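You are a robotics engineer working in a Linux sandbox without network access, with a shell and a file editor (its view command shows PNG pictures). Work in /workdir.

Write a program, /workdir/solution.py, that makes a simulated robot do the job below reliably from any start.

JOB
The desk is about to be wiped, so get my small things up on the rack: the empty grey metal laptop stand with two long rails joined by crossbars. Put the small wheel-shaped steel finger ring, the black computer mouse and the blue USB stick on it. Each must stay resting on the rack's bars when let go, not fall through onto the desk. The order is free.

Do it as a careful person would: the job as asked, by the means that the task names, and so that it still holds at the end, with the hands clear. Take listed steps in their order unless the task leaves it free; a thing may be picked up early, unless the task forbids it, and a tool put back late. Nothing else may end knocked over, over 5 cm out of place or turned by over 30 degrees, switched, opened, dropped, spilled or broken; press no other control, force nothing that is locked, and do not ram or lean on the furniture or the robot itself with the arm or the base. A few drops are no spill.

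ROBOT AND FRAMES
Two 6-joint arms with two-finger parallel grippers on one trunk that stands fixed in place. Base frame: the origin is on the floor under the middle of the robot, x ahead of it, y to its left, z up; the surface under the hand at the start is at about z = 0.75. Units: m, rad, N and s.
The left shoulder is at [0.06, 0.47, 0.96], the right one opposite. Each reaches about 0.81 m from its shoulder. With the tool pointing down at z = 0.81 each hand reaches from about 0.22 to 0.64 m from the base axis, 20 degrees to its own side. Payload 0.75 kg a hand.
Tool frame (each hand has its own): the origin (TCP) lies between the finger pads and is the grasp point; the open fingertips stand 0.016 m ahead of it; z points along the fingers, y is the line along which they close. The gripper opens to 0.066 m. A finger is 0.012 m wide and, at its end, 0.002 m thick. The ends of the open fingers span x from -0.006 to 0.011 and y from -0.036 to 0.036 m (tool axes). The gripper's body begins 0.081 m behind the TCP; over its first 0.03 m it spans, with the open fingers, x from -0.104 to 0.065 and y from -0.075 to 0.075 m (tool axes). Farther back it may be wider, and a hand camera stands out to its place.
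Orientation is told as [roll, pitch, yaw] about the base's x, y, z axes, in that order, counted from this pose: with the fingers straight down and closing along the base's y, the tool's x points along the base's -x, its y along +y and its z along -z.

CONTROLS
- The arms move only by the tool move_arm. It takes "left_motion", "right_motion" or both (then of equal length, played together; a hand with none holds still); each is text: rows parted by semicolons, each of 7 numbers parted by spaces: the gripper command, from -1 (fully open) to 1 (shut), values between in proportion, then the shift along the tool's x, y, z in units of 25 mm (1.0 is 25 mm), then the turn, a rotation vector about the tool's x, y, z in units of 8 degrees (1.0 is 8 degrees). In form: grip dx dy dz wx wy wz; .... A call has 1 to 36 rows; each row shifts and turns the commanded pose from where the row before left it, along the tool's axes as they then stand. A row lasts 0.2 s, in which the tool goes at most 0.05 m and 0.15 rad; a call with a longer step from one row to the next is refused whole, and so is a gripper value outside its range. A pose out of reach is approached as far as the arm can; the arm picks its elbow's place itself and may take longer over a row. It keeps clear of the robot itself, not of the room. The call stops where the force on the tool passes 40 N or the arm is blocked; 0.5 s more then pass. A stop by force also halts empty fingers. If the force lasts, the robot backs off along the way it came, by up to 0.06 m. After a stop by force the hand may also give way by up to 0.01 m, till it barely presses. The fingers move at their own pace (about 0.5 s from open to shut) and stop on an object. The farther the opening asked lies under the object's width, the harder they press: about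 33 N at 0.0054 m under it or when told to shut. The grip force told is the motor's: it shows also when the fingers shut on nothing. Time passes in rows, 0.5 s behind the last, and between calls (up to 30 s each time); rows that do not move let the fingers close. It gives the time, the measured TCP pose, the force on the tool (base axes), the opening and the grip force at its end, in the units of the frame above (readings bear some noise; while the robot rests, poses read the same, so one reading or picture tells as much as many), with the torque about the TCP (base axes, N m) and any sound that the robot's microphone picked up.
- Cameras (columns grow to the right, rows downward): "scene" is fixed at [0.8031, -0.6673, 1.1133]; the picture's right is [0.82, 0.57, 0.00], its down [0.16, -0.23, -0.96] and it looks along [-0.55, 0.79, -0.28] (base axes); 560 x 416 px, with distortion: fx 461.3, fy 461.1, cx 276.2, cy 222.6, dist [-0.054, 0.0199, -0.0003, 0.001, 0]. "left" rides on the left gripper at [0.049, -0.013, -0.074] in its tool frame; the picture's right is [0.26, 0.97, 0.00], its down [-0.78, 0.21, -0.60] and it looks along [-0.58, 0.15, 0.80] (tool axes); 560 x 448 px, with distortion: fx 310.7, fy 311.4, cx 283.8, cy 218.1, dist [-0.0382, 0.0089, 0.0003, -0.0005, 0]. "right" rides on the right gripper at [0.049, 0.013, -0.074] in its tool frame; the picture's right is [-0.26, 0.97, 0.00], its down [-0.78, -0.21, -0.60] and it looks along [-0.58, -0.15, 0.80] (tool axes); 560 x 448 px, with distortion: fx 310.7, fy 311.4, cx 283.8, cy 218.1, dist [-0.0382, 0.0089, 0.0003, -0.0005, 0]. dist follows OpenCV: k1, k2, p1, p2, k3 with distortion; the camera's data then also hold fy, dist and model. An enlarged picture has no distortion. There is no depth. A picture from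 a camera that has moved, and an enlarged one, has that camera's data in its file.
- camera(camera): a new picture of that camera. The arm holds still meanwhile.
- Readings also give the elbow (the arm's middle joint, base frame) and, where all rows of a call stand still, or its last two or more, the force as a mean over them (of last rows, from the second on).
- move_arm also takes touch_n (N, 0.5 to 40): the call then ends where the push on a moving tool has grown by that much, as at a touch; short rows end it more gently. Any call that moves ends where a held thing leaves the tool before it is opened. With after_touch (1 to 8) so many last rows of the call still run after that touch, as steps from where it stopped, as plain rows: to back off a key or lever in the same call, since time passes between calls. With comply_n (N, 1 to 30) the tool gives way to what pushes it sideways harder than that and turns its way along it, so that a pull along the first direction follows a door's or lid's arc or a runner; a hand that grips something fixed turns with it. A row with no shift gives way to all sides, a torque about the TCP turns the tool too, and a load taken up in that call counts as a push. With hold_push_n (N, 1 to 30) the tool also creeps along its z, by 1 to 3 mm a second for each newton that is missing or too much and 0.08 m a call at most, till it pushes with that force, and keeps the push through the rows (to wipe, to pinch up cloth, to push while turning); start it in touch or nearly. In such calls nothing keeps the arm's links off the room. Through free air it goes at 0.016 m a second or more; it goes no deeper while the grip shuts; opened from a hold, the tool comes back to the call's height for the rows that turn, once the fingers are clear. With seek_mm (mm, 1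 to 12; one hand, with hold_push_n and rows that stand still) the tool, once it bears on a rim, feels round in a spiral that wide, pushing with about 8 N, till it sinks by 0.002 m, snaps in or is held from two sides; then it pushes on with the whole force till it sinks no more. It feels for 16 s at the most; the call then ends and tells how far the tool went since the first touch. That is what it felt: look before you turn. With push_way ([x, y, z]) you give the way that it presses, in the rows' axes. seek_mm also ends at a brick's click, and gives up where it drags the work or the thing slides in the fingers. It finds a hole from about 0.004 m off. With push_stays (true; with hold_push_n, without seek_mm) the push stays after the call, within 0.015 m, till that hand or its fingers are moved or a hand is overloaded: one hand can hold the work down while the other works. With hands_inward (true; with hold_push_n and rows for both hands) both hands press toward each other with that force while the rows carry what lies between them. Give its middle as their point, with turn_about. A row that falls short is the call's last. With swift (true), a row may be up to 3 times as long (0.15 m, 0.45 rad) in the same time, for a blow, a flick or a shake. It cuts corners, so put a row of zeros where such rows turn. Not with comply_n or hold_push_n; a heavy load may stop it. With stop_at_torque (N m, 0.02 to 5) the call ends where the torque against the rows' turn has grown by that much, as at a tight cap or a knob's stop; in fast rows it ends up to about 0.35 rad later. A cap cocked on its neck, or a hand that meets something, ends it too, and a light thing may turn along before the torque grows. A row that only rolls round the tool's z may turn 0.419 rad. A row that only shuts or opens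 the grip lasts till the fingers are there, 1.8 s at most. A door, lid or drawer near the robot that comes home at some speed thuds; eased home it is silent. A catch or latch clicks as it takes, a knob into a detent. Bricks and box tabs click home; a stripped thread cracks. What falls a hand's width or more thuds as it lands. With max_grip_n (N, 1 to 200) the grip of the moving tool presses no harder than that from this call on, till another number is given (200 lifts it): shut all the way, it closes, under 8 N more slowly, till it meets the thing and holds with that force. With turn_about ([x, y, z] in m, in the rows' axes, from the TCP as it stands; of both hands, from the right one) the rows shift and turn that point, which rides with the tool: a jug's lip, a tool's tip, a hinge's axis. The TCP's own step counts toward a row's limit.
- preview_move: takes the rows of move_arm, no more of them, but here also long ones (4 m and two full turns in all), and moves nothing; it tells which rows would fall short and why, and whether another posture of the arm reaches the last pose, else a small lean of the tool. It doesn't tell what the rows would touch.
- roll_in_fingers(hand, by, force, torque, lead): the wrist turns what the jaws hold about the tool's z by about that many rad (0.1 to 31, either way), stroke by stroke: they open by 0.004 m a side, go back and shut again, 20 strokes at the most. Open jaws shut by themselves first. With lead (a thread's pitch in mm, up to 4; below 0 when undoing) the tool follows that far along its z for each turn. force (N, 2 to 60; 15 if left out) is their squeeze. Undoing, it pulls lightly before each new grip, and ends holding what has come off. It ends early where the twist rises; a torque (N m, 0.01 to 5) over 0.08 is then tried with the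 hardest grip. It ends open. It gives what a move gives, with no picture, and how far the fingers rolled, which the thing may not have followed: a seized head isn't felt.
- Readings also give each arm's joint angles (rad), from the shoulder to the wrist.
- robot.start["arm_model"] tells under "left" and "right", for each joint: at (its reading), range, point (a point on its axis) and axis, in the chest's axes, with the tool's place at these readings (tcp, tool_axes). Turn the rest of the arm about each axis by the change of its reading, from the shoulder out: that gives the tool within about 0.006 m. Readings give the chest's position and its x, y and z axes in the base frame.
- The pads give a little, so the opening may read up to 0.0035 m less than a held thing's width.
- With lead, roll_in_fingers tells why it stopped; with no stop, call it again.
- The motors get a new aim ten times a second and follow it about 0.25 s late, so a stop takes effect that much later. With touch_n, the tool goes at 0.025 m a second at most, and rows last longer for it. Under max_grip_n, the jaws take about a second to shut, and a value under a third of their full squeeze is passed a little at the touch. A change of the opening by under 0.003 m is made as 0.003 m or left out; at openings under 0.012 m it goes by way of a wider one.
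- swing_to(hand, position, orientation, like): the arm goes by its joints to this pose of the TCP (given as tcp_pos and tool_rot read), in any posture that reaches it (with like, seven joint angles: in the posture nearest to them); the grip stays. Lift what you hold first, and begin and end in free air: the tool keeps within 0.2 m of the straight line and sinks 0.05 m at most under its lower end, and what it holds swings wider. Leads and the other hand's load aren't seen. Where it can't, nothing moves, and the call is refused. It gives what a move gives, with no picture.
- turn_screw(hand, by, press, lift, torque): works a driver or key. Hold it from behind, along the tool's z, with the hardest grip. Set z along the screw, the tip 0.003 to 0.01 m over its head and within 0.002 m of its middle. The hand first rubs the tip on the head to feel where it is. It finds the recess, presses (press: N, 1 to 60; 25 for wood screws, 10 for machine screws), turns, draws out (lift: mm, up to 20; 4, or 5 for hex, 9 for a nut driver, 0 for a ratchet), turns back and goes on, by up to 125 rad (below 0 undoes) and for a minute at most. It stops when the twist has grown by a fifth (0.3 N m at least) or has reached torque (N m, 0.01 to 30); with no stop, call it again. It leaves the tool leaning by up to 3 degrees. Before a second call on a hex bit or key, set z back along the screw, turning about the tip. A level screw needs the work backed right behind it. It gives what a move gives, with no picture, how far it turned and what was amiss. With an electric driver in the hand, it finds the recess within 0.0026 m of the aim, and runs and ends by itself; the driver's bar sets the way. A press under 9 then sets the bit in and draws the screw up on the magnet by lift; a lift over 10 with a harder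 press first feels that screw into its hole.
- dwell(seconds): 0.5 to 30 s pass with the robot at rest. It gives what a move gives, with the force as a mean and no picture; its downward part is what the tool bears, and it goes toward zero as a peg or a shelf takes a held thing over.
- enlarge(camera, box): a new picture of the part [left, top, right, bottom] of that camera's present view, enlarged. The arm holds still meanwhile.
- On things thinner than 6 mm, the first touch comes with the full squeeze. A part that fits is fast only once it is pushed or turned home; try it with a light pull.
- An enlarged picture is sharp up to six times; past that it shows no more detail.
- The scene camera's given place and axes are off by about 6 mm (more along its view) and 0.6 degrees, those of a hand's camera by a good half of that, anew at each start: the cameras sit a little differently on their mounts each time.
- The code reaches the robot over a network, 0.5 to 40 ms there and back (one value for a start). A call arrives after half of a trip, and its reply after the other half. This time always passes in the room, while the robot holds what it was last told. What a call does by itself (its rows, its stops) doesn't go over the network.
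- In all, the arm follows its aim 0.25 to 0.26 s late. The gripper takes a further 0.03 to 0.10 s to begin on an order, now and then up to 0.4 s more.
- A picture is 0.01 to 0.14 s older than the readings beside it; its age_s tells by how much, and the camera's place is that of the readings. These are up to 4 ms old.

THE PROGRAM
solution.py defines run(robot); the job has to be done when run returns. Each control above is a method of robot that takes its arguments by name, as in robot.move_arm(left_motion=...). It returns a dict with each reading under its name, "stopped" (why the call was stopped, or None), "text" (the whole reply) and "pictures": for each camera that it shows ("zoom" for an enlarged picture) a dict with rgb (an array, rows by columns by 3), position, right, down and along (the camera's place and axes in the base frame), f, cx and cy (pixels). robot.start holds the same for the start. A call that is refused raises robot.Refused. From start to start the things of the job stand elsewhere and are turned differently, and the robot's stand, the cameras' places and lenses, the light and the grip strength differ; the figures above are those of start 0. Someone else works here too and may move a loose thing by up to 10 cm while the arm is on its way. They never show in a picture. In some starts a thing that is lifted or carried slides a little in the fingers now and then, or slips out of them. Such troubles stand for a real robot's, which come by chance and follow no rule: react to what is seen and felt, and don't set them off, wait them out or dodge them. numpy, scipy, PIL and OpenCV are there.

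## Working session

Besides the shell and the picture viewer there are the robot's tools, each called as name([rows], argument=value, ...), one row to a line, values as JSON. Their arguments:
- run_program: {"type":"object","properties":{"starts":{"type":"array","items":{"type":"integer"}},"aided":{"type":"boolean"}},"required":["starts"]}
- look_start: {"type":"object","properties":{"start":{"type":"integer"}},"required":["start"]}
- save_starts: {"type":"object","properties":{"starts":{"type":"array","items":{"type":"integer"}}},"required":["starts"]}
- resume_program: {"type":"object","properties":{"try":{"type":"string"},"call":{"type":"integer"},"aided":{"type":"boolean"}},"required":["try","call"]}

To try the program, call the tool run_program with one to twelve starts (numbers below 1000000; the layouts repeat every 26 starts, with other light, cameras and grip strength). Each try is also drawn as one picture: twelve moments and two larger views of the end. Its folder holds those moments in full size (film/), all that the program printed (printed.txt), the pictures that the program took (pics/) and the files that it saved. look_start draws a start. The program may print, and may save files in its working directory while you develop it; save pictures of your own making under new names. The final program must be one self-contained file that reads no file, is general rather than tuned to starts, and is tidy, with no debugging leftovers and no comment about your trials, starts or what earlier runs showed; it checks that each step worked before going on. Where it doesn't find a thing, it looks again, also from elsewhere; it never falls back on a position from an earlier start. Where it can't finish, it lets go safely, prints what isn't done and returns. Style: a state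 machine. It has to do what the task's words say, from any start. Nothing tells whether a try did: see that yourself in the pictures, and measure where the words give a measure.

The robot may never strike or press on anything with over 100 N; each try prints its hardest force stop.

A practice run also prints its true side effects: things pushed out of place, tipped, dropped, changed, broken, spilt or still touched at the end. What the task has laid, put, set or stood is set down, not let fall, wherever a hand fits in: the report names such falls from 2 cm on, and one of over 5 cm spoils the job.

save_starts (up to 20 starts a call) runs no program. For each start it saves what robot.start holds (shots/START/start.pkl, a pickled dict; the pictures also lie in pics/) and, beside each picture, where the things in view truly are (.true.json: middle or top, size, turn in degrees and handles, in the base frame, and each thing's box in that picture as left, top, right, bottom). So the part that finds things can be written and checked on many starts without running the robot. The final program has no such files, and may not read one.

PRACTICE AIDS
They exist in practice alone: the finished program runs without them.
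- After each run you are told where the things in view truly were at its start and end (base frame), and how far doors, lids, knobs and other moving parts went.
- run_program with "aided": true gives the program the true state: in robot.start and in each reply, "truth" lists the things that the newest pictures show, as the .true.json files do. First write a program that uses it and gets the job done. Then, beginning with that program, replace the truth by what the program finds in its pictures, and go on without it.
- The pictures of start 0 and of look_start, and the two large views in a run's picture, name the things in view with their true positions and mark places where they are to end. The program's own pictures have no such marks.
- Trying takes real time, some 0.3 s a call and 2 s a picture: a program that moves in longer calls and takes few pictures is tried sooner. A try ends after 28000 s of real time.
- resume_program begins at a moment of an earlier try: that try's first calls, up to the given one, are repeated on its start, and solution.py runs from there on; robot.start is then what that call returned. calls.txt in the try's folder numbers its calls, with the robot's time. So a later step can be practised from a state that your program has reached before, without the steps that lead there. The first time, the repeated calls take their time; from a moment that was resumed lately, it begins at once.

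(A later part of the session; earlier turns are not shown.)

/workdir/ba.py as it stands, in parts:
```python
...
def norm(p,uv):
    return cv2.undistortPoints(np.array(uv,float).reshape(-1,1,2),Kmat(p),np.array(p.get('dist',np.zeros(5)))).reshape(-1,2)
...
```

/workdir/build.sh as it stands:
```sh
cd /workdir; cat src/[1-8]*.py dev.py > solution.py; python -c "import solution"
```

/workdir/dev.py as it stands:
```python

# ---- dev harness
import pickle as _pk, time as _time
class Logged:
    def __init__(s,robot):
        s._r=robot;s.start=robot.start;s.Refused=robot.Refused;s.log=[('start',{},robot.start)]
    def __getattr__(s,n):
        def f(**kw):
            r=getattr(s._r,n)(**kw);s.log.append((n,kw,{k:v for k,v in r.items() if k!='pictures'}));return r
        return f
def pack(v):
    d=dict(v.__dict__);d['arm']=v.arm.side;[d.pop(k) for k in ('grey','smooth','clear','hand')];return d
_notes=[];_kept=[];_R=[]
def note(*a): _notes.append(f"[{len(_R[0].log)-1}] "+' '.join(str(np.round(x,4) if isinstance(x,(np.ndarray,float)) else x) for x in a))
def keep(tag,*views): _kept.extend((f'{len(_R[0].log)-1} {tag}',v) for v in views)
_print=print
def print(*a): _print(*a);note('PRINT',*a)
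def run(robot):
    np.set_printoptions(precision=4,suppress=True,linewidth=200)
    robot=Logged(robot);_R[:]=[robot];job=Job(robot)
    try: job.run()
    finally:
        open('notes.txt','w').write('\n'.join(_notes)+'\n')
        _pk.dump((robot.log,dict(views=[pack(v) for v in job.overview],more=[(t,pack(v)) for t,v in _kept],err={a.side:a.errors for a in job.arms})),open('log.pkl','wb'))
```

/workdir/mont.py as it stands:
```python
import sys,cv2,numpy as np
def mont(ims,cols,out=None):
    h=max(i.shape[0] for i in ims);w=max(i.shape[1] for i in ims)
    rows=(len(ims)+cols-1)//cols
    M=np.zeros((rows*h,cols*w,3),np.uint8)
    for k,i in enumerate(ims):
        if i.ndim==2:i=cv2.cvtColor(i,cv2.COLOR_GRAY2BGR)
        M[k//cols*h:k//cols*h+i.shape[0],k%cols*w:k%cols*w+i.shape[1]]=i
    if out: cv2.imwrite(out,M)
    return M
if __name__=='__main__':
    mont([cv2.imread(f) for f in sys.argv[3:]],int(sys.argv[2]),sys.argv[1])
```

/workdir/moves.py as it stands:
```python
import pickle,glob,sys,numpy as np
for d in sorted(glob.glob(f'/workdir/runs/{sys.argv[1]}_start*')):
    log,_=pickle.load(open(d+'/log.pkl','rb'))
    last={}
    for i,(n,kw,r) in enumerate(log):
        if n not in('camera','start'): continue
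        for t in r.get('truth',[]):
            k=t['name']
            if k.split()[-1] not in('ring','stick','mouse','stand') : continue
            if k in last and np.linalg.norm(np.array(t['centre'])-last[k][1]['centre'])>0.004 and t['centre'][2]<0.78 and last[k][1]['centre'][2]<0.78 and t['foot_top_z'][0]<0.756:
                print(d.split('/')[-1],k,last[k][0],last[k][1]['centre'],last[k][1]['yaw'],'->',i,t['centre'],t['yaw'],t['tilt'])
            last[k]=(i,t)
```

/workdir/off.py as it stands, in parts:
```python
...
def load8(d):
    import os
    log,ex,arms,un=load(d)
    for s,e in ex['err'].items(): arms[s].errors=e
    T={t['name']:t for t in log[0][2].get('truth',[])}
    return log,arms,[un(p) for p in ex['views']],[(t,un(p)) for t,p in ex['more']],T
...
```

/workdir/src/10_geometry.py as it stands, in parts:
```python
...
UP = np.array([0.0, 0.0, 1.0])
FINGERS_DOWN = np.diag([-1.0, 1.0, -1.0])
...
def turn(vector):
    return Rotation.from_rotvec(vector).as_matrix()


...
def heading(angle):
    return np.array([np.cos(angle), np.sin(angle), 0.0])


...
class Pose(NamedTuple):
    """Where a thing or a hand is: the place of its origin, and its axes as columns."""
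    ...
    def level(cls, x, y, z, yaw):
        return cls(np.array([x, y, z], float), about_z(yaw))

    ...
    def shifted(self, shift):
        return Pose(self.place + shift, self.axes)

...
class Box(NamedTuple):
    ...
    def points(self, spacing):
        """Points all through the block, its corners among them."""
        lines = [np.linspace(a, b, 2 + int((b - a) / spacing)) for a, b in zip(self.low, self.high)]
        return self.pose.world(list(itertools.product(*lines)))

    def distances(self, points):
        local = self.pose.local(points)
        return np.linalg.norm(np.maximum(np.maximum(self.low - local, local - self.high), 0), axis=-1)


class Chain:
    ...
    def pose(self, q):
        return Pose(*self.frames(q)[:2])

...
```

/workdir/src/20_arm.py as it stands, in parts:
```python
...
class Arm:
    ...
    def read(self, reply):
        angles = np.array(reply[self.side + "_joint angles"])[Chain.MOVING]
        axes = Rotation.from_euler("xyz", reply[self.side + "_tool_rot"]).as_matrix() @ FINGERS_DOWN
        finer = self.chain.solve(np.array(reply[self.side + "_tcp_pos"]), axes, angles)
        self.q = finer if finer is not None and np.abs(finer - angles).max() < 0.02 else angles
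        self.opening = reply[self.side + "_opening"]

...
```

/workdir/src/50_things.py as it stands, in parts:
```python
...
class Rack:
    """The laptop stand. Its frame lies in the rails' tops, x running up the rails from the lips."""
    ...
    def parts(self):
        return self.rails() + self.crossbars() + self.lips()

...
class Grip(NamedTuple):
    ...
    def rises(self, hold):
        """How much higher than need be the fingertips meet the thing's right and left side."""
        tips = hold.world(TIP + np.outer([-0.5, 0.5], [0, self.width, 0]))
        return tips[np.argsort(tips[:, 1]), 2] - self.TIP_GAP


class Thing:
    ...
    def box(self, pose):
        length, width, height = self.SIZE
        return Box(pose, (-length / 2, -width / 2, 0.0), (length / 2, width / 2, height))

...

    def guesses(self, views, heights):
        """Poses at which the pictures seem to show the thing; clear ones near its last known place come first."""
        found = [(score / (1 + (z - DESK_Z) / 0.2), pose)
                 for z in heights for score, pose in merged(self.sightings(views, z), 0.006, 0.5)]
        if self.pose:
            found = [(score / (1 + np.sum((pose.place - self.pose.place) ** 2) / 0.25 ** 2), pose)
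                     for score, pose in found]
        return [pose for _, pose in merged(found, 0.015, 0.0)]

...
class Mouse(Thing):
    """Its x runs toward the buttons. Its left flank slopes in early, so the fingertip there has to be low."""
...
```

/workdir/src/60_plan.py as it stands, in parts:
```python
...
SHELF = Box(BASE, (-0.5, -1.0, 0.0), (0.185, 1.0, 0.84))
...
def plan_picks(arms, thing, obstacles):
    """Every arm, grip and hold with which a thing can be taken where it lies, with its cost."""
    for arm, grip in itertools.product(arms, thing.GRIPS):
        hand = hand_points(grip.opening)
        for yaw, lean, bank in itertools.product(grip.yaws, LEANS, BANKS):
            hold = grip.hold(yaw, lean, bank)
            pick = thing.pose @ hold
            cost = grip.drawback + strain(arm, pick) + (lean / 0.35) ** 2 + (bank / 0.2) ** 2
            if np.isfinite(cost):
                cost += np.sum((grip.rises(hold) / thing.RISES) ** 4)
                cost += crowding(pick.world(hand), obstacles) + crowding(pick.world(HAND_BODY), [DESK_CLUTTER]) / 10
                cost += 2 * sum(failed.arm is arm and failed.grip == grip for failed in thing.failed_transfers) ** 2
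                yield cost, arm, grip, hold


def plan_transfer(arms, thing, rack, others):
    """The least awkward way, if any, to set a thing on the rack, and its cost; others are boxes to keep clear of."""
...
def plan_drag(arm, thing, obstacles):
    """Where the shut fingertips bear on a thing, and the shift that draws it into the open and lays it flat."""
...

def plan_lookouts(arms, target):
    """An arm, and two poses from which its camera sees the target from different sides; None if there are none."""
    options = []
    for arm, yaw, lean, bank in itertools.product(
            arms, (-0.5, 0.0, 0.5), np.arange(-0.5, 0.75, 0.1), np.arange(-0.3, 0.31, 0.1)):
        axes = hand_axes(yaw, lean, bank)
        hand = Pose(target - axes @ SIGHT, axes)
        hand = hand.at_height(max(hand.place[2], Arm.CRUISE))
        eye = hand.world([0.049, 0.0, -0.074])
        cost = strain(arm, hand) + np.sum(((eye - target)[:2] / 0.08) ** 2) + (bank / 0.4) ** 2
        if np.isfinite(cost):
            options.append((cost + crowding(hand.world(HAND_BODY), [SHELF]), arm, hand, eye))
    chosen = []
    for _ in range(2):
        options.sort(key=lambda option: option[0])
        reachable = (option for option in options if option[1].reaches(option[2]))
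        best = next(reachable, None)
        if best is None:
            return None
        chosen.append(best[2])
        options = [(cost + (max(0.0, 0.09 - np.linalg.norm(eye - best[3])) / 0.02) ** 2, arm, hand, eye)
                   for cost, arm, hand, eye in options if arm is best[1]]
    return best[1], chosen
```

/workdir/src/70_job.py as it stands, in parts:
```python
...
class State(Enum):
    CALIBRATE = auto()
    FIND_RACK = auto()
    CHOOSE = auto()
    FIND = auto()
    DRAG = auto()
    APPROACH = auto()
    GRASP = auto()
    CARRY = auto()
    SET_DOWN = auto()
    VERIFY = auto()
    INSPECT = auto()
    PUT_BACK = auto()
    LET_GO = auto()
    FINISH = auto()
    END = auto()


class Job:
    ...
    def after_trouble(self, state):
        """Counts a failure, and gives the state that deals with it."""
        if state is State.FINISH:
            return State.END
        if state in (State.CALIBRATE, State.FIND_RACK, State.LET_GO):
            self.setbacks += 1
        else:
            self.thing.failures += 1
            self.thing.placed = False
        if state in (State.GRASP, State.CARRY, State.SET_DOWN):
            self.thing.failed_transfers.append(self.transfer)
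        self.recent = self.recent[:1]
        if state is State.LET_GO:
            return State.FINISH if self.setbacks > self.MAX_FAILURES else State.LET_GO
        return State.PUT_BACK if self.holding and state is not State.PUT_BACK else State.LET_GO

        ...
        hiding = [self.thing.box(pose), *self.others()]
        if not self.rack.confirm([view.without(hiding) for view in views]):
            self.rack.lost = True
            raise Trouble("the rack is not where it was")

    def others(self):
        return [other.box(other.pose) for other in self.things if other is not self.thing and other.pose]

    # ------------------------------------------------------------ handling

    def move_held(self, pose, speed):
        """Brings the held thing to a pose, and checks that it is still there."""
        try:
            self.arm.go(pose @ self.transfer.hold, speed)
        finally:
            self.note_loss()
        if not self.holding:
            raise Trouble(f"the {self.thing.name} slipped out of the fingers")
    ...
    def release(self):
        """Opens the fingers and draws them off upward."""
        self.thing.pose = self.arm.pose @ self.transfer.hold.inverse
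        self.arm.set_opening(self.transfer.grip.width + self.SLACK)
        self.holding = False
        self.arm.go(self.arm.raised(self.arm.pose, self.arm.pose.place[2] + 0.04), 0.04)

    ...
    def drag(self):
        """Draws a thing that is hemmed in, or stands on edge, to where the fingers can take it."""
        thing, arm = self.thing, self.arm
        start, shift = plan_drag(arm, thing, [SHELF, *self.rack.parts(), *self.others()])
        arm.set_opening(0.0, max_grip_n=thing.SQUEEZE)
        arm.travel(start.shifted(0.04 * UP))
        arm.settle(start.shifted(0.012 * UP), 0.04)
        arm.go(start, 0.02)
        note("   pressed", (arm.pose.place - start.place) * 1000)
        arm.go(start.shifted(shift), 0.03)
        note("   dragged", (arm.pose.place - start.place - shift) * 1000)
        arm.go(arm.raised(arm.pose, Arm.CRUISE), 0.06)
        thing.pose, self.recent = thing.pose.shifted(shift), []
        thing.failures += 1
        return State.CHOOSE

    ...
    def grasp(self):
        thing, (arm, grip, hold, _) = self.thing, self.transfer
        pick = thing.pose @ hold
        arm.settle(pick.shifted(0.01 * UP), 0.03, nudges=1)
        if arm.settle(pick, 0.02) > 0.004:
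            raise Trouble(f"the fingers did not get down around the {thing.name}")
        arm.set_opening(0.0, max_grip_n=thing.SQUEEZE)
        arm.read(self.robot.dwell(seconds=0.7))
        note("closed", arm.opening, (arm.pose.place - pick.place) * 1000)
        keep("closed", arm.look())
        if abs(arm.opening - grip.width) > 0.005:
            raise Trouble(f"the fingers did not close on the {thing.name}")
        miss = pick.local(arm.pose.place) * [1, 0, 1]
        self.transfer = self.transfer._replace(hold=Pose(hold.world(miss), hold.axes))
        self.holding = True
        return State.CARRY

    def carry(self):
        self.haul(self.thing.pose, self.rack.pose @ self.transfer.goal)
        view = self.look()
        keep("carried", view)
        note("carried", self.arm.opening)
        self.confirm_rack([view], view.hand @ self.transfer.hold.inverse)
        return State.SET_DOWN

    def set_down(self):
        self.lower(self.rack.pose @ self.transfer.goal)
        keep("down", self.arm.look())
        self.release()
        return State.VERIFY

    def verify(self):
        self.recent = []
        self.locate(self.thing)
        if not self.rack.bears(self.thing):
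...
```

View /workdir/v/a.png

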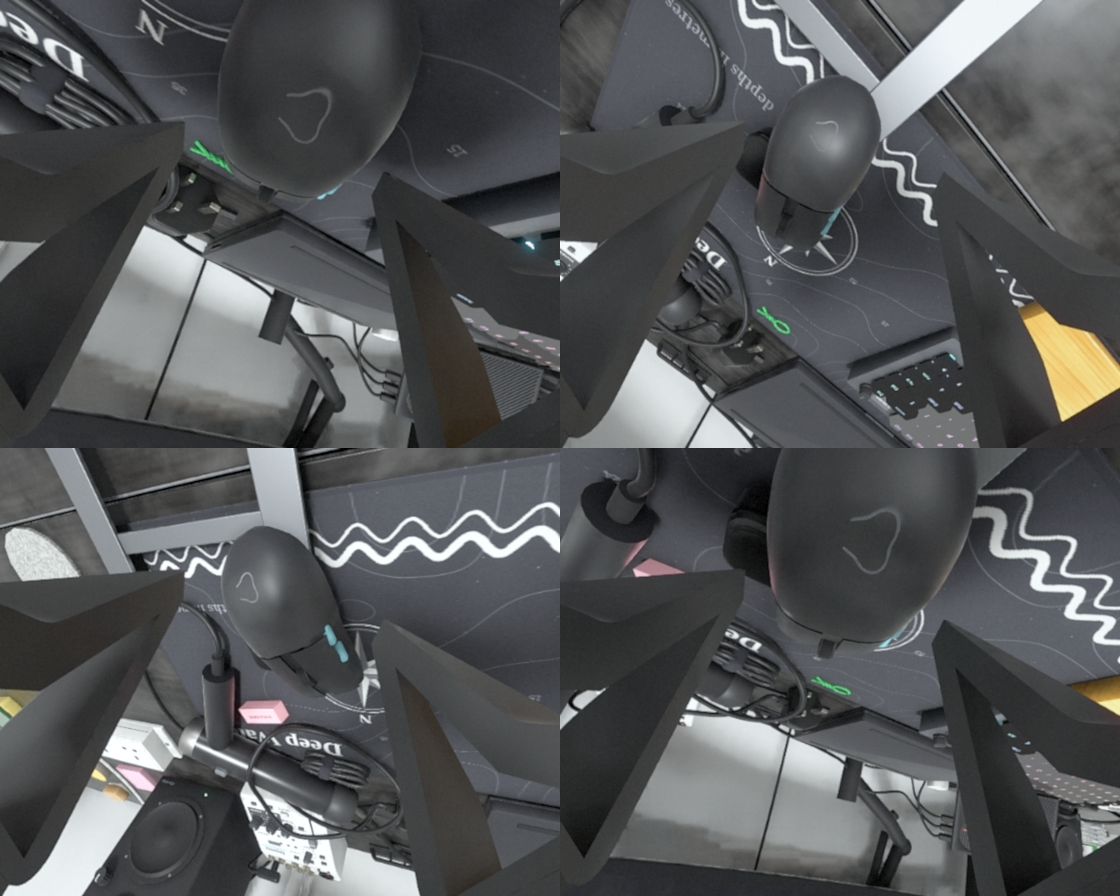

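```bash
cd /workdir && cp solution.py clean_023.py && sh build.sh && cat grips.py slides.py | head -50
```

```text
from off import *
import io,contextlib,os
for d in sorted(sum([glob.glob(f'/workdir/runs/{a}_start*') for a in sys.argv[1:]],[])):
    log,arms,views,more,T=load8(os.path.basename(d))
    for k,(tag,v) in enumerate(more):
        i,kind=tag.split(' ',1);i=int(i)
        if kind!='closed' or v.opening<0.05: continue
        ts=[t for t in log[i][2].get('truth',[]) if t['name']=='computer mouse']
        out=f'{os.path.basename(d)} {i} open {v.opening}'
        tips=v.hand.world([TIP+[0,s*v.opening/2,0] for s in(-1,1)])
        if ts:
            t=ts[0];m=Pose.level(*t['centre'][:2],t['centre'][2]-0.019,np.radians(t['yaw']+90))
            loc=m.local(tips)*1000;loc=loc[np.argsort(loc[:,1])]
            out+=f" z0 {m.place[2]:.4f} yaw {np.degrees(m.yaw):.0f} tilt {t['tilt']} tips {loc.round(1).tolist()} fing {m.axes.T@v.hand.axes[:,2]}"
        lost=[r.get('stopped') for n,kw,r in log[i:i+3] if r.get('stopped')]
        print(out,'LOST' if lost else '')
from off import *
import os
for d in sorted(glob.glob(f'/workdir/runs/{sys.argv[1]}_start*')):
    log,ex=pickle.load(open(d+'/log.pkl','rb'))
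    robot=types.SimpleNamespace(start=log[0][2]);arms={s:Arm(robot,s) for s in SIDES}
    for s,e in ex['err'].items(): arms[s].errors=e
    out=[];ref=None
    for tag,p in ex['more']:
        i,k=tag.split(' ',1);i=int(i)
        if k not in('closed','lifted','carried','down'): continue
        a=arms[p['arm']];hand=a.chain.pose(p['q']+a.errors[:6])
        ts=[t for t in log[i][2].get('truth',[]) if t['name'] in('steel finger ring','usb stick','computer mouse') and np.linalg.norm(t['centre']-hand.place)<0.05]
        if not ts: out.append(k+'?');continue
        t=min(ts,key=lambda t:np.linalg.norm(t['centre']-hand.place));loc=hand.local(t['centre'])*1000
        if k=='closed' or ref is None: ref=loc;out.append('\n  '+t['name'].split()[-1])
        out.append(f"{(loc-ref).round().astype(int).tolist()}{t['tilt']}°")
    print(os.path.basename(d),*out)
```

run_program(starts=[137], aided=true)

```text
start 137: the program ran to its end; ended at 331 s after 269 calls; force stops 0; side effects: none; picture: runs/024_start137/film.png
truly, at the start (base frame, m): steel finger ring middle [0.293, 0.17, 0.754], turned 132.0 degrees; laptop stand middle [0.431, -0.02, 0.766], turned -90.0 degrees; computer mouse middle [0.681, 0.149, 0.772], turned -73.0 degrees; usb stick middle [0.401, -0.293, 0.754], turned -89.0 degrees; forward-arrow key middle [0.61, 0.253, 0.778], slid to -0.0 (shut 0.0, open 0.004); grey felt coaster middle [0.53, -0.22, 0.752], turned -90.0 degrees; down-arrow key middle [0.61, 0.275, 0.778], slid to -0.0 (shut 0.0, open 0.004); back-arrow key middle [0.61, 0.294, 0.778], slid to -0.0 (shut 0.0, open 0.004); page-down key middle [0.629, 0.253, 0.78], slid to -0.0 (shut 0.0, open 0.004); up-arrow key middle [0.629, 0.275, 0.78], slid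 to -0.0 (shut 0.0, open 0.004); second control key middle [0.61, 0.313, 0.778], slid to -0.0 (shut 0.0, open 0.004); earbud case lid middle [0.598, 0.026, 0.774], turned to -0.0 degrees (shut 0.0, open 105.0); page-up key middle [0.648, 0.253, 0.781], slid to -0.0 (shut 0.0, open 0.004); function key middle [0.61, 0.332, 0.778], slid to -0.0 (shut 0.0, open 0.004); second shift key middle [0.629, 0.301, 0.78], slid to -0.0 (shut 0.0, open 0.004); earbud case middle [0.598, 0.026, 0.761], turned -85.0 degrees
truly, at the end (base frame, m): steel finger ring middle [0.37, 0.05, 0.768], turned 133.0 degrees; laptop stand middle [0.431, -0.02, 0.766], turned -90.0 degrees; computer mouse middle [0.465, -0.023, 0.787], turned -90.0 degrees; usb stick middle [0.384, -0.091, 0.77], turned 0.0 degrees; wooden wrist rest middle [0.544, 0.4, 0.762], turned -90.0 degrees; phone charging plug middle [0.464, 0.591, 0.753], turned -98.0 degrees; grey felt coaster middle [0.53, -0.22, 0.752], turned -90.0 degrees; second alt key middle [0.61, 0.351, 0.778], slid to -0.0 (shut 0.0, open 0.004); function key middle [0.61, 0.332, 0.778], slid to -0.0 (shut 0.0, open 0.004); space bar middle [0.61, 0.42, 0.778], slid to -0.0 (shut 0.0, open 0.004); second control key middle [0.61, 0.313, 0.778], slid to -0.0 (shut 0.0, open 0.004); back-arrow key middle [0.61, 0.294, 0.778], slid to -0.0 (shut 0.0, open 0.004); down-arrow key middle [0.61, 0.275, 0.778], slid to -0.0 (shut 0.0, open 0.004); m key middle [0.629, 0.385, 0.78], slid to -0.0 (shut 0.0, open 0.004); comma key middle [0.629, 0.366, 0.78], slid to -0.0 (shut 0.0, open 0.004); full-stop key middle [0.629, 0.347, 0.78], slid to -0.0 (shut 0.0, open 0.004)
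truly, parts that move: forward-arrow key slides from 0 (shut) to 4 (open) mm: -0 at the start, -0 to -0 on the way, -0 at the end; down-arrow key slides from 0 (shut) to 4 (open) mm: -0 at the start, -0 to -0 on the way, -0 at the end; back-arrow key slides from 0 (shut) to 4 (open) mm: -0 at the start, -0 to -0 on the way, -0 at the end; page-down key slides from 0 (shut) to 4 (open) mm: -0 at the start, -0 to -0 on the way, -0 at the end; up-arrow key slides from 0 (shut) to 4 (open) mm: -0 at the start, -0 to -0 on the way, -0 at the end; second control key slides from 0 (shut) to 4 (open) mm: -0 at the start, -0 to -0 on the way, -0 at the end; earbud case lid turns from 0 (shut) to 105 (open) degrees: -0 at the start, -0 to -0 on the way, -0 at the end; page-up key slides from 0 (shut) to 4 (open) mm: -0 at the start, -0 to -0 on the way, -0 at the end
CARRY: the left arm stopped: stopped in row 5 (left hand): the held thing left the tool; the commanded pose is now the measured one
PUT_BACK: the mouse slipped out of the fingers
The mouse is on the rack.
The USB stick is on the rack.
The ring is on the rack.
```

```bash
cd /workdir && sed -n 1,75p runs/024_start137/notes.txt | cut -c1-190; python grips.py 024; python slides.py 024; python moves.py 024
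```

```text
[0] -- CALIBRATE
[65] [2523, 2365]
[65] -- FIND_RACK
[65] rack fit [ 0.4349 -0.0168  0.7664] [-0.3684 -3.8751  0.1141] 0.8525 2257
[65] -- CHOOSE
[65] -- FIND
[65] guess [0.6888 0.1531 0.751 ] 17.1264
[74] mouse fit [0.6866 0.1538 0.7535] [17.0829  0.1447] 0.8988 168
[74] on rack [250.5145 170.2988 -28.8413] [17.0302  3.9284] -1.0
[74] plan mouse left 10.6 goal [ 0.037   0.     -0.0024] 0 -0.018 0 pick rpy [-12. -34.  24.]
[74] -- APPROACH
[79] mouse fit [0.6863 0.154  0.7535] [17.2165  0.1447] 0.9091 77
[80]    settle [ 0.5203 -0.1526  0.2031]
[80]    settled [ 0.5203 -0.1526  0.2031]
[83] mouse fit [0.6859 0.1541 0.7535] [18.1603  0.1448] 0.8831 77
[83] -- GRASP
[84]    settle [ 1.0681 -1.5834  3.0756]
[85]    settled [-0.5382  0.1762 -0.9258]
[86]    settle [ 0.1588 -1.8568  0.8319]
[87]    settle [ 0.9549 -0.0749  1.0964]
[87]    settled [ 0.9549 -0.0749  1.0964]
[89] closed 0.0596 [0.4746 0.1073 1.0255]
[91] -- CARRY
[91] height 0.793
[92] PRINT CARRY: the left arm stopped: stopped in row 5 (left hand): the held thing left the tool; the commanded pose is now the measured one
[92] -- PUT_BACK
[92] height 0.793
[93] PRINT PUT_BACK: the mouse slipped out of the fingers
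[93] -- LET_GO
[94] -- CHOOSE
[94] -- FIND
[94] guess [0.6858 0.1578 0.755 ] 18.3875
[103] mouse fit [0.6827 0.1528 0.7536] [13.6044  0.3082] 0.5385 182
[103] guess [0.6822 0.1501 0.7548] 9.2541
[112] mouse fit [0.6835 0.1499 0.7534] [9.7189 0.1806] 0.8988 168
[112] on rack [247.4256 166.4651 -28.7369] [9.651  3.9703] -1.0
[112] plan mouse left 8.3 goal [ 0.037   0.     -0.0024] 0 -0.011 0 pick rpy [-11. -29.  15.]
[112] -- APPROACH
[118] mouse fit [0.6827 0.15   0.7534] [9.7079 0.1805] 0.9351 77
[119]    settle [-0.1442 -0.1677  0.7677]
[119]    settled [-0.1442 -0.1677  0.7677]
[122] mouse fit [0.6829 0.1502 0.7534] [10.0788  0.1803] 0.8961 77
[122] -- GRASP
[123]    settle [ 1.2497 -0.933  -0.1456]
[124]    settled [ 0.3917 -0.6744  0.3459]
[125]    settle [-0.958   2.0171 -0.2638]
[126]    settle [-0.7831  1.1707 -2.3412]
[127]    settled [-0.5767 -1.9554 -2.0266]
[129] closed 0.0601 [-0.5812 -2.0539 -2.133 ]
[131] -- CARRY
[131] height 0.793
[137] carried 0.0596
[137] rack follow [1.1741 1.9146 0.0035] 0.7692 26
[137] rack check 0.96 25
[137] -- SET_DOWN
[139]    above [-0.8732  1.6284  4.6959]
[140]    down [ 1.3971 -2.5097  3.7211]
[141]    nudged [ 0.9713 -2.1174  3.4589]
[145] -- VERIFY
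[145] guess [ 0.4732 -0.019   0.7701] 0.0539
[156] mouse fit [ 0.4736 -0.0195  0.768 ] [0.4508 4.0642] 0.9101 189
[156] on rack [38.7047 -2.7533 -1.0827] [0.3347 0.5785] 0.0231
[156] rack follow [0.4055 0.1343 0.0285] 0.9634 273
[156] rack check 0.9669 272
[156] -- CHOOSE
[156] -- FIND
[156] guess [ 0.4071 -0.2885  0.75  ] -89.5161
[165] stick fit [ 0.4068 -0.2832  0.755 ] 0.0781 0.4945 7.2826
[165] on rack [ -29.6012 -273.9167  -15.7397] [-88.9987   3.8881] -1.0
[165] plan USB stick right 1.1 goal [-0.045  -0.0724  0.    ] 0 -0.003 0 pick rpy [  0.  -5. -89.]
[165] -- APPROACH
[170] stick fit [ 0.4059 -0.2842  0.755 ] 0.0 0.3638 8.3789
[171]    settle [-0.5251  0.4605 -0.1651]
[171]    settled [-0.5251  0.4605 -0.1651]
[174] stick fit [ 0.4063 -0.2847  0.755 ] 0.0 0.2704 8.0103
024_start137 91 open 0.0596 z0 0.7530 yaw 18 tilt 0 tips [[-12.8, -25.5, 18.4], [-13.2, 33.2, 8.0]] fing [ 0.5817 -0.1382 -0.8016] LOST
024_start137 131 open 0.0601 z0 0.7530 yaw 11 tilt 0 tips [[-7.4, -25.8, 14.5], [-6.6, 33.5, 4.4]] fing [ 0.513  -0.1509 -0.845 ] 
024_start137 
  mouse [0, 0, 0]0° 
  mouse [0, 0, 0]0° [1, 1, 0]2° [0, 0, 0]4° [1, 0, -1]5° 
  stick [0, 0, 0]0° [-1, 0, -1]0° [7, 3, -3]4° [7, 3, -3]4° 
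  ring [0, 0, 0]0° [0, 1, -1]1° [0, 0, 0]4° [0, 0, 0]4°
024_start137 computer mouse 91 [0.681, 0.149, 0.772] -72.0 -> 98 [0.677, 0.146, 0.772] -80.0 0
```

```bash
cd /workdir && python grips.py 01[0-9] 020 022 2>&1 | cut -c1-200
```

```text
Traceback (most recent call last):
  File "/workdir/grips.py", line 4, in <module>
    log,arms,views,more,T=load8(os.path.basename(d))
                          ~~~~~^^^^^^^^^^^^^^^^^^^^^
  File "/workdir/off.py", line 42, in load8
    log,ex,arms,un=load(d)
                   ~~~~^^^
  File "/workdir/off.py", line 6, in load
    log,ex=pickle.load(open(f'/workdir/runs/{d}/log.pkl','rb'))
                       ~~~~^^^^^^^^^^^^^^^^^^^^^^^^^^^^^^^^^^^
FileNotFoundError: [Errno 2] No such file or directory: '/workdir/runs/010_start7/log.pkl'
```

```bash
cd /workdir && for r in 013 014 015 016 017 018 019 020 022; do python grips.py $r 2>/dev/null | cut -c1-200; done
```

```text
015_start11 91 open 0.06 z0 0.7530 yaw 17 tilt 0 tips [[-16.7, -22.7, 12.9], [-17.9, 36.5, 3.5]] fing [ 0.4992 -0.1263 -0.8572] 
015_start12 92 open 0.0601 z0 0.7530 yaw 17 tilt 0 tips [[-13.8, -34.4, 8.9], [-12.7, 25.5, 3.7]] fing [ 0.2601 -0.0874 -0.9616] 
015_start13 94 open 0.0606 z0 0.7530 yaw 17 tilt 1 tips [[-9.7, -29.4, 11.7], [-10.4, 30.3, 0.9]] fing [ 0.5242 -0.1454 -0.8391] 
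015_start15 91 open 0.0602 z0 0.7530 yaw 17 tilt 0 tips [[-21.6, -34.7, 15.0], [-21.5, 24.6, 4.5]] fing [ 0.5008 -0.1512 -0.8523] 
015_start16 93 open 0.0601 z0 0.7530 yaw 17 tilt 0 tips [[-19.0, -32.8, 9.7], [-19.6, 27.1, 5.0]] fing [ 0.4336 -0.0656 -0.8987] 
015_start17 90 open 0.06 z0 0.7530 yaw 17 tilt 0 tips [[-17.0, -27.3, 7.2], [-17.3, 32.5, 1.8]] fing [ 0.2657 -0.0849 -0.9603] 
015_start18 90 open 0.06 z0 0.7530 yaw 17 tilt 0 tips [[-9.1, -31.4, 9.9], [-9.5, 28.4, 5.2]] fing [ 0.4217 -0.0677 -0.9042] 
015_start20 93 open 0.0605 z0 0.7530 yaw 16 tilt 0 tips [[-13.6, -28.0, 8.6], [-16.7, 32.2, 3.8]] fing [ 0.5282 -0.0408 -0.8482] 
016_start22 92 open 0.0602 z0 0.7530 yaw 17 tilt 0 tips [[-9.4, -27.7, 12.1], [-10.9, 32.3, 6.9]] fing [ 0.4976 -0.063  -0.8651] 
016_start23 93 open 0.0605 z0 0.7540 yaw 18 tilt 2 tips [[-15.0, -30.9, 11.3], [-14.4, 28.6, 0.2]] fing [ 0.51   -0.1617 -0.8449] 
016_start24 93 open 0.0603 z0 0.7530 yaw 178 tilt 0 tips [[-20.2, -37.4, 4.3], [-21.0, 22.9, 5.0]] fing [-0.2589  0.0084 -0.9659] 
016_start25 95 open 0.0612 z0 0.7530 yaw 16 tilt 1 tips [[-13.5, -26.5, -0.1], [-15.4, 34.7, -0.2]] fing [ 0.1901  0.0056 -0.9817] 
016_start28 92 open 0.0602 z0 0.7530 yaw -177 tilt 0 tips [[-18.0, -31.5, 4.1], [-17.7, 28.7, 3.7]] fing [-0.4989 -0.004  -0.8666] 
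016_start35 94 open 0.0582 z0 0.7530 yaw 178 tilt 0 tips [[-6.8, -27.7, 5.6], [-6.3, 29.5, 15.9]] fing [-0.5704  0.1495 -0.8076] LOST
016_start35 122 open 0.0592 z0 0.7530 yaw 178 tilt 0 tips [[-4.7, -28.4, 3.2], [-4.0, 29.9, 13.5]] fing [-0.5713  0.1482 -0.8073] LOST
016_start35 151 open 0.0566 z0 0.7540 yaw 176 tilt 1 tips [[-4.7, -26.9, 7.0], [-5.6, 28.9, 16.0]] fing [-0.563   0.122  -0.8174] LOST
016_start35 182 open 0.0586 z0 0.7530 yaw 177 tilt 1 tips [[-5.5, -28.4, 4.5], [-5.2, 29.3, 14.7]] fing [-0.5622  0.1468 -0.8139] LOST
016_start35 353 open 0.0573 z0 0.7530 yaw 178 tilt 0 tips [[-8.0, -28.3, 7.7], [-8.6, 28.3, 16.8]] fing [-0.584   0.1231 -0.8024] LOST
016_start35 384 open 0.0579 z0 0.7540 yaw 179 tilt 1 tips [[-7.5, -28.1, 4.7], [-6.5, 28.9, 14.9]] fing [-0.5697  0.1546 -0.8072] LOST
016_start35 421 open 0.0573 z0 0.7540 yaw 179 tilt 1 tips [[-3.8, -28.1, 6.5], [-5.9, 28.2, 16.8]] fing [-0.6408  0.1153 -0.759 ] LOST
016_start45 94 open 0.0608 z0 0.7530 yaw 173 tilt 1 tips [[-18.7, -28.4, 4.2], [-17.8, 32.4, 3.5]] fing [ 0.0094 -0.0124 -0.9999] 
016_start47 90 open 0.0606 z0 0.7530 yaw -6 tilt 0 tips [[-16.5, -26.8, 9.5], [-16.1, 33.6, 4.6]] fing [ 0.575  -0.0687 -0.8152] 
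019_start33 92 open 0.0598 z0 0.7530 yaw 17 tilt 0 tips [[-7.1, -25.3, 15.4], [-7.2, 33.6, 5.1]] fing [ 0.5706 -0.1416 -0.809 ] 
019_start35 93 open 0.0586 z0 0.7530 yaw 178 tilt 0 tips [[4.0, -27.4, 2.7], [3.0, 31.2, 2.0]] fing [-0.5871 -0.0189 -0.8093] 
019_start61 94 open 0.0589 z0 0.7530 yaw 179 tilt 0 tips [[-2.5, -28.2, 2.2], [-1.4, 30.7, 2.0]] fing [-0.5872  0.0079 -0.8094] 
019_start9 95 open 0.0583 z0 0.7530 yaw 179 tilt 0 tips [[4.0, -27.7, 2.6], [3.8, 30.6, 2.7]] fing [-0.5653 -0.0011 -0.8249] 
020_start26 92 open 0.0596 z0 0.7530 yaw 17 tilt 0 tips [[-12.7, -22.2, 8.4], [-13.7, 37.2, 2.9]] fing [ 0.2584 -0.0855 -0.9623] 
020_start27 93 open 0.0592 z0 0.7530 yaw 17 tilt 0 tips [[-5.7, -27.9, 10.4], [-6.7, 31.0, 5.2]] fing [ 0.4209 -0.0728 -0.9042] 
020_start27 131 open 0.06 z0 0.7530 yaw 4 tilt 0 tips [[1.4, -29.2, 1.1], [-1.2, 30.7, 1.3]] fing [ 0.2543  0.0138 -0.967 ] 
020_start31 94 open 0.0594 z0 0.7530 yaw 17 tilt 0 tips [[-8.1, -32.3, 11.0], [-8.1, 26.9, 6.3]] fing [ 0.3441 -0.0736 -0.936 ] 
020_start31 139 open 0.0603 z0 0.7700 yaw -5 tilt 2 tips [[-14.7, -31.5, 7.4], [-15.0, 28.7, 3.6]] fing [ 0.3512 -0.0565 -0.9346] 
020_start32 92 open 0.06 z0 0.7530 yaw 179 tilt 0 tips [[-7.2, -34.1, 3.3], [-5.9, 25.9, 3.3]] fing [-0.2641  0.0062 -0.9645] 
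020_start32 125 open 0.0592 z0 0.7530 yaw 180 tilt 0 tips [[1.6, -32.8, 2.3], [1.2, 26.4, 2.5]] fing [-0.0888  0.0027 -0.996 ] 
022_start26 93 open 0.0596 z0 0.7530 yaw 17 tilt 0 tips [[-12.8, -22.4, 8.1], [-14.2, 37.0, 3.3]] fing [ 0.2494 -0.0726 -0.9657] 
022_start27 93 open 0.0597 z0 0.7530 yaw 17 tilt 0 tips [[-4.6, -28.2, 6.6], [-5.9, 31.4, 2.2]] fing [ 0.4518 -0.0557 -0.8904] 
022_start27 130 open 0.0595 z0 0.7530 yaw 5 tilt 0 tips [[-2.3, -28.8, 4.5], [-3.0, 30.5, -0.3]] fing [ 0.1645 -0.0776 -0.9833] 
022_start32 94 open 0.0598 z0 0.7530 yaw 180 tilt 0 tips [[-2.2, -33.6, 1.7], [-0.8, 26.2, 1.3]] fing [-0.2378 -0.0007 -0.9713] 
022_start32 128 open 0.0594 z0 0.7530 yaw 171 tilt 0 tips [[1.6, -31.5, 2.1], [1.4, 27.9, 1.8]] fing [-0.0878 -0.0044 -0.9961] 
```

```bash
cd /workdir && cat > far.py <<'E'
from off import *
import time
log,arms,views,more,T=load8('024_start137')
arms=list(arms.values()) if isinstance(arms,dict) else arms
rack=Rack();rack.pose=Pose(np.array([0.4349,-0.0168,0.7664]),turn([0,-0.06,0]))
for x,y,yaw in [(0.631,0.099,17),(0.686,0.154,17),(0.648,0.142,17),(0.681,0.099,17),(0.643,0.087,17),(0.605,0.076,17),(0.70,0.15,17),(0.72,0.15,17),(0.657,0.129,178),(0.68,0.129,178),(0.681,0.149,197),(0.62,0.15,90),(0.66,0.15,60)]:
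    m=Mouse();m.pose=Pose.level(x,y,0.753,np.radians(yaw))
    t,c=plan_transfer(arms,m,rack,[])
    if t is None: print(x,y,yaw,'none');continue
    r=t.grip.rises(t.hold)
    print(x,y,yaw,t.arm.side,round(c,1),t.grip.point[0],round(np.degrees(t.grip.yaws[0])),np.degrees(Rotation.from_matrix((m.pose@t.hold).axes@FINGERS_DOWN).as_euler('xyz')).round(),(r*1000).round(1),round(np.sum((r/m.RISES)**4),1))
E
sed -n 1,12p off.py; python far.py
```

```text
import glob,pickle,sys,types,time
exec(''.join(open(f).read() for f in sorted(glob.glob('/workdir/src/[1-8]*.py'))))
from mont import mont
np.set_printoptions(precision=4,suppress=True,linewidth=200)
def load(d):
    log,ex=pickle.load(open(f'/workdir/runs/{d}/log.pkl','rb'))
    robot=types.SimpleNamespace(start=log[0][2])
    arms={s:Arm(robot,s) for s in SIDES}
    def un(p):
        v=View.__new__(View);v.__dict__.update(p);v.arm=arms[p['arm']];v.grey=np.log(v.rgb.mean(2,dtype=np.float32)+8);v.smooth=cv2.GaussianBlur(v.grey,(0,0),0.8);v.refresh();return v
    return log,ex,arms,un
def bgr(v,g=0.6): return (255*(v.rgb[...,::-1]/255.)**g).astype(np.uint8).copy()
plan mouse left 7.4 goal [ 0.037   0.     -0.0024] 0 -0.011 0 pick rpy [-12. -29.  23.]
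0.631 0.099 17 left 7.4 -0.011 0 [-12. -29.  23.] [13.9  3.5] 2.5
plan mouse left 10.0 goal [ 0.037   0.     -0.0024] 0 -0.011 0 pick rpy [-12. -34.  24.]
0.686 0.154 17 left 10.0 -0.011 0 [-12. -34.  24.] [14.3  4. ] 3.0
plan mouse left 5.2 goal [ 0.037   0.     -0.0024] 0 -0.011 0 pick rpy [ -6. -30.  20.]
0.648 0.142 17 left 5.2 -0.011 0 [ -6. -30.  20.] [8.5 3.3] 0.6
plan mouse
0.681 0.099 17 none
plan mouse left 14.9 goal [ 0.037   0.     -0.0024] 0 -0.005 -12 pick rpy [-12. -34.  12.]
0.643 0.087 17 left 14.9 -0.005 -12 [-12. -34.  12.] [14.2  4. ] 3.0
plan mouse left 6.8 goal [ 0.037   0.     -0.0024] 0 -0.011 0 pick rpy [-12. -29.  23.]
0.605 0.076 17 left 6.8 -0.011 0 [-12. -29.  23.] [13.9  3.5] 2.5
plan mouse left 33.5 goal [ 0.037   0.     -0.0024] 0 -0.005 -12 pick rpy [-13. -39.  13.]
0.7 0.15 17 left 33.5 -0.005 -12 [-13. -39.  13.] [14.6  4.4] 3.6
plan mouse
0.72 0.15 17 none
plan mouse left 8.9 goal [ 0.037   0.     -0.0024] 180 0.002 0 pick rpy [  0. -35.  -2.]
0.657 0.129 178 left 8.9 0.002 0 [  0. -35.  -2.] [3.4 3.4] 0.4
plan mouse left 44.3 goal [ 0.037   0.     -0.0024] 180 0.002 0 pick rpy [ -7. -40.   2.]
0.68 0.129 178 left 44.3 0.002 0 [ -7. -40.   2.] [4.2 9.2] 17.7
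plan mouse left 48.1 goal [ 0.037   0.     -0.0024] 180 -0.005 -12 pick rpy [ -7. -40.   9.]
0.681 0.149 197 left 48.1 -0.005 -12 [ -7. -40.   9.] [4.2 9.3] 18.0
plan mouse left 7.2 goal [ 0.037   0.03   -0.0024] 180 -0.011 0 pick rpy [  6. -30. -93.]
0.62 0.15 90 left 7.2 -0.011 0 [  6. -30. -93.] [8.5 3.3] 0.6
plan mouse
0.66 0.15 60 none
```

```bash
cd /workdir && python - <<'E'
def sub(f,a,b):
    s=open('src/'+f).read(); assert s.count(a)==1,(f,a,s.count(a)); open('src/'+f,'w').write(s.replace(a,b))
sub('50_things.py','''    def guesses(self, views, heights):
''','''    def weakness(self, grip, hold):
        """How unsure a hold is; up to 1 it is sound."""
        return np.sum((grip.rises(hold) / self.RISES) ** 4)

    def guesses(self, views, heights):
''')
sub('60_plan.py','cost += np.sum((grip.rises(hold) / thing.RISES) ** 4)','cost += thing.weakness(grip, hold)')
sub('60_plan.py','''def plan_lookouts(arms, target):
''','''def plan_slide(arm, thing, obstacles):
    """Where a held thing can be slid to, mainly along its length, to lie nearer to the arm; None if that is barred."""
    inward, along = (arm.chain.shoulder - thing.pose.place) * [1, 1, 0], heading(thing.pose.yaw)
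    goal = thing.pose.shifted(0.025 * (inward + along * (inward @ along)) / np.linalg.norm(inward))
    body = thing.box(goal).points(0.012)
    return goal if min(box.distances(body).min() for box in obstacles) > 0.01 else None


def plan_lookouts(arms, target):
''')
sub('70_job.py','''    GRASP = auto()
''','''    GRASP = auto()
    SLIDE = auto()
''')
sub('70_job.py','''        self.holding = True
        return State.CARRY
''','''        self.holding = True
        note("weakness", thing.weakness(grip, self.transfer.hold))
        if not thing.DRAGGABLE and thing.weakness(grip, self.transfer.hold) > 2 + thing.failures:
            return State.SLIDE
        return State.CARRY

    def slide(self):
        """Slides a thing that lies too far off for a sure grip nearer, to take it anew from there."""
        goal = plan_slide(self.arm, self.thing, self.obstacles())
        if goal is None:
            return State.CARRY
        self.move_held(self.thing.pose.shifted(0.004 * UP), 0.02)
        self.move_held(goal.shifted(0.004 * UP), 0.03)
        self.move_held(goal, 0.02)
        note("   slid", (self.arm.pose.place - (goal @ self.transfer.hold).place) * 1000)
        self.release()
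        self.recent = []
        self.thing.failures += 1
        return State.CHOOSE
''')
sub('70_job.py','plan_drag(arm, thing, [SHELF, *self.rack.parts(), *self.others()])','plan_drag(arm, thing, self.obstacles())')
sub('70_job.py','''    # ------------------------------------------------------------ handling
''','''    def obstacles(self):
        return [SHELF, *self.rack.parts(), *self.others()]

    # ------------------------------------------------------------ handling
''')
sub('70_job.py','if state in (State.GRASP, State.CARRY, State.SET_DOWN):','if state in (State.GRASP, State.SLIDE, State.CARRY, State.SET_DOWN):')
E
sh build.sh; cat > brief.py <<'E'
import sys,glob,re
for d in sorted(glob.glob(f'/workdir/runs/{sys.argv[1]}_start*')):
    print('==',d.split('/')[-1])
    for l in open(d+'/notes.txt'):
        if re.search(r'plan USB|PRINT The',l): break
        if re.search(r'plan mouse|weakness|slid|SLIDE|PRINT|on rack',l): print('  ',l.rstrip()[:130])
E
```

```text
(no output)
```

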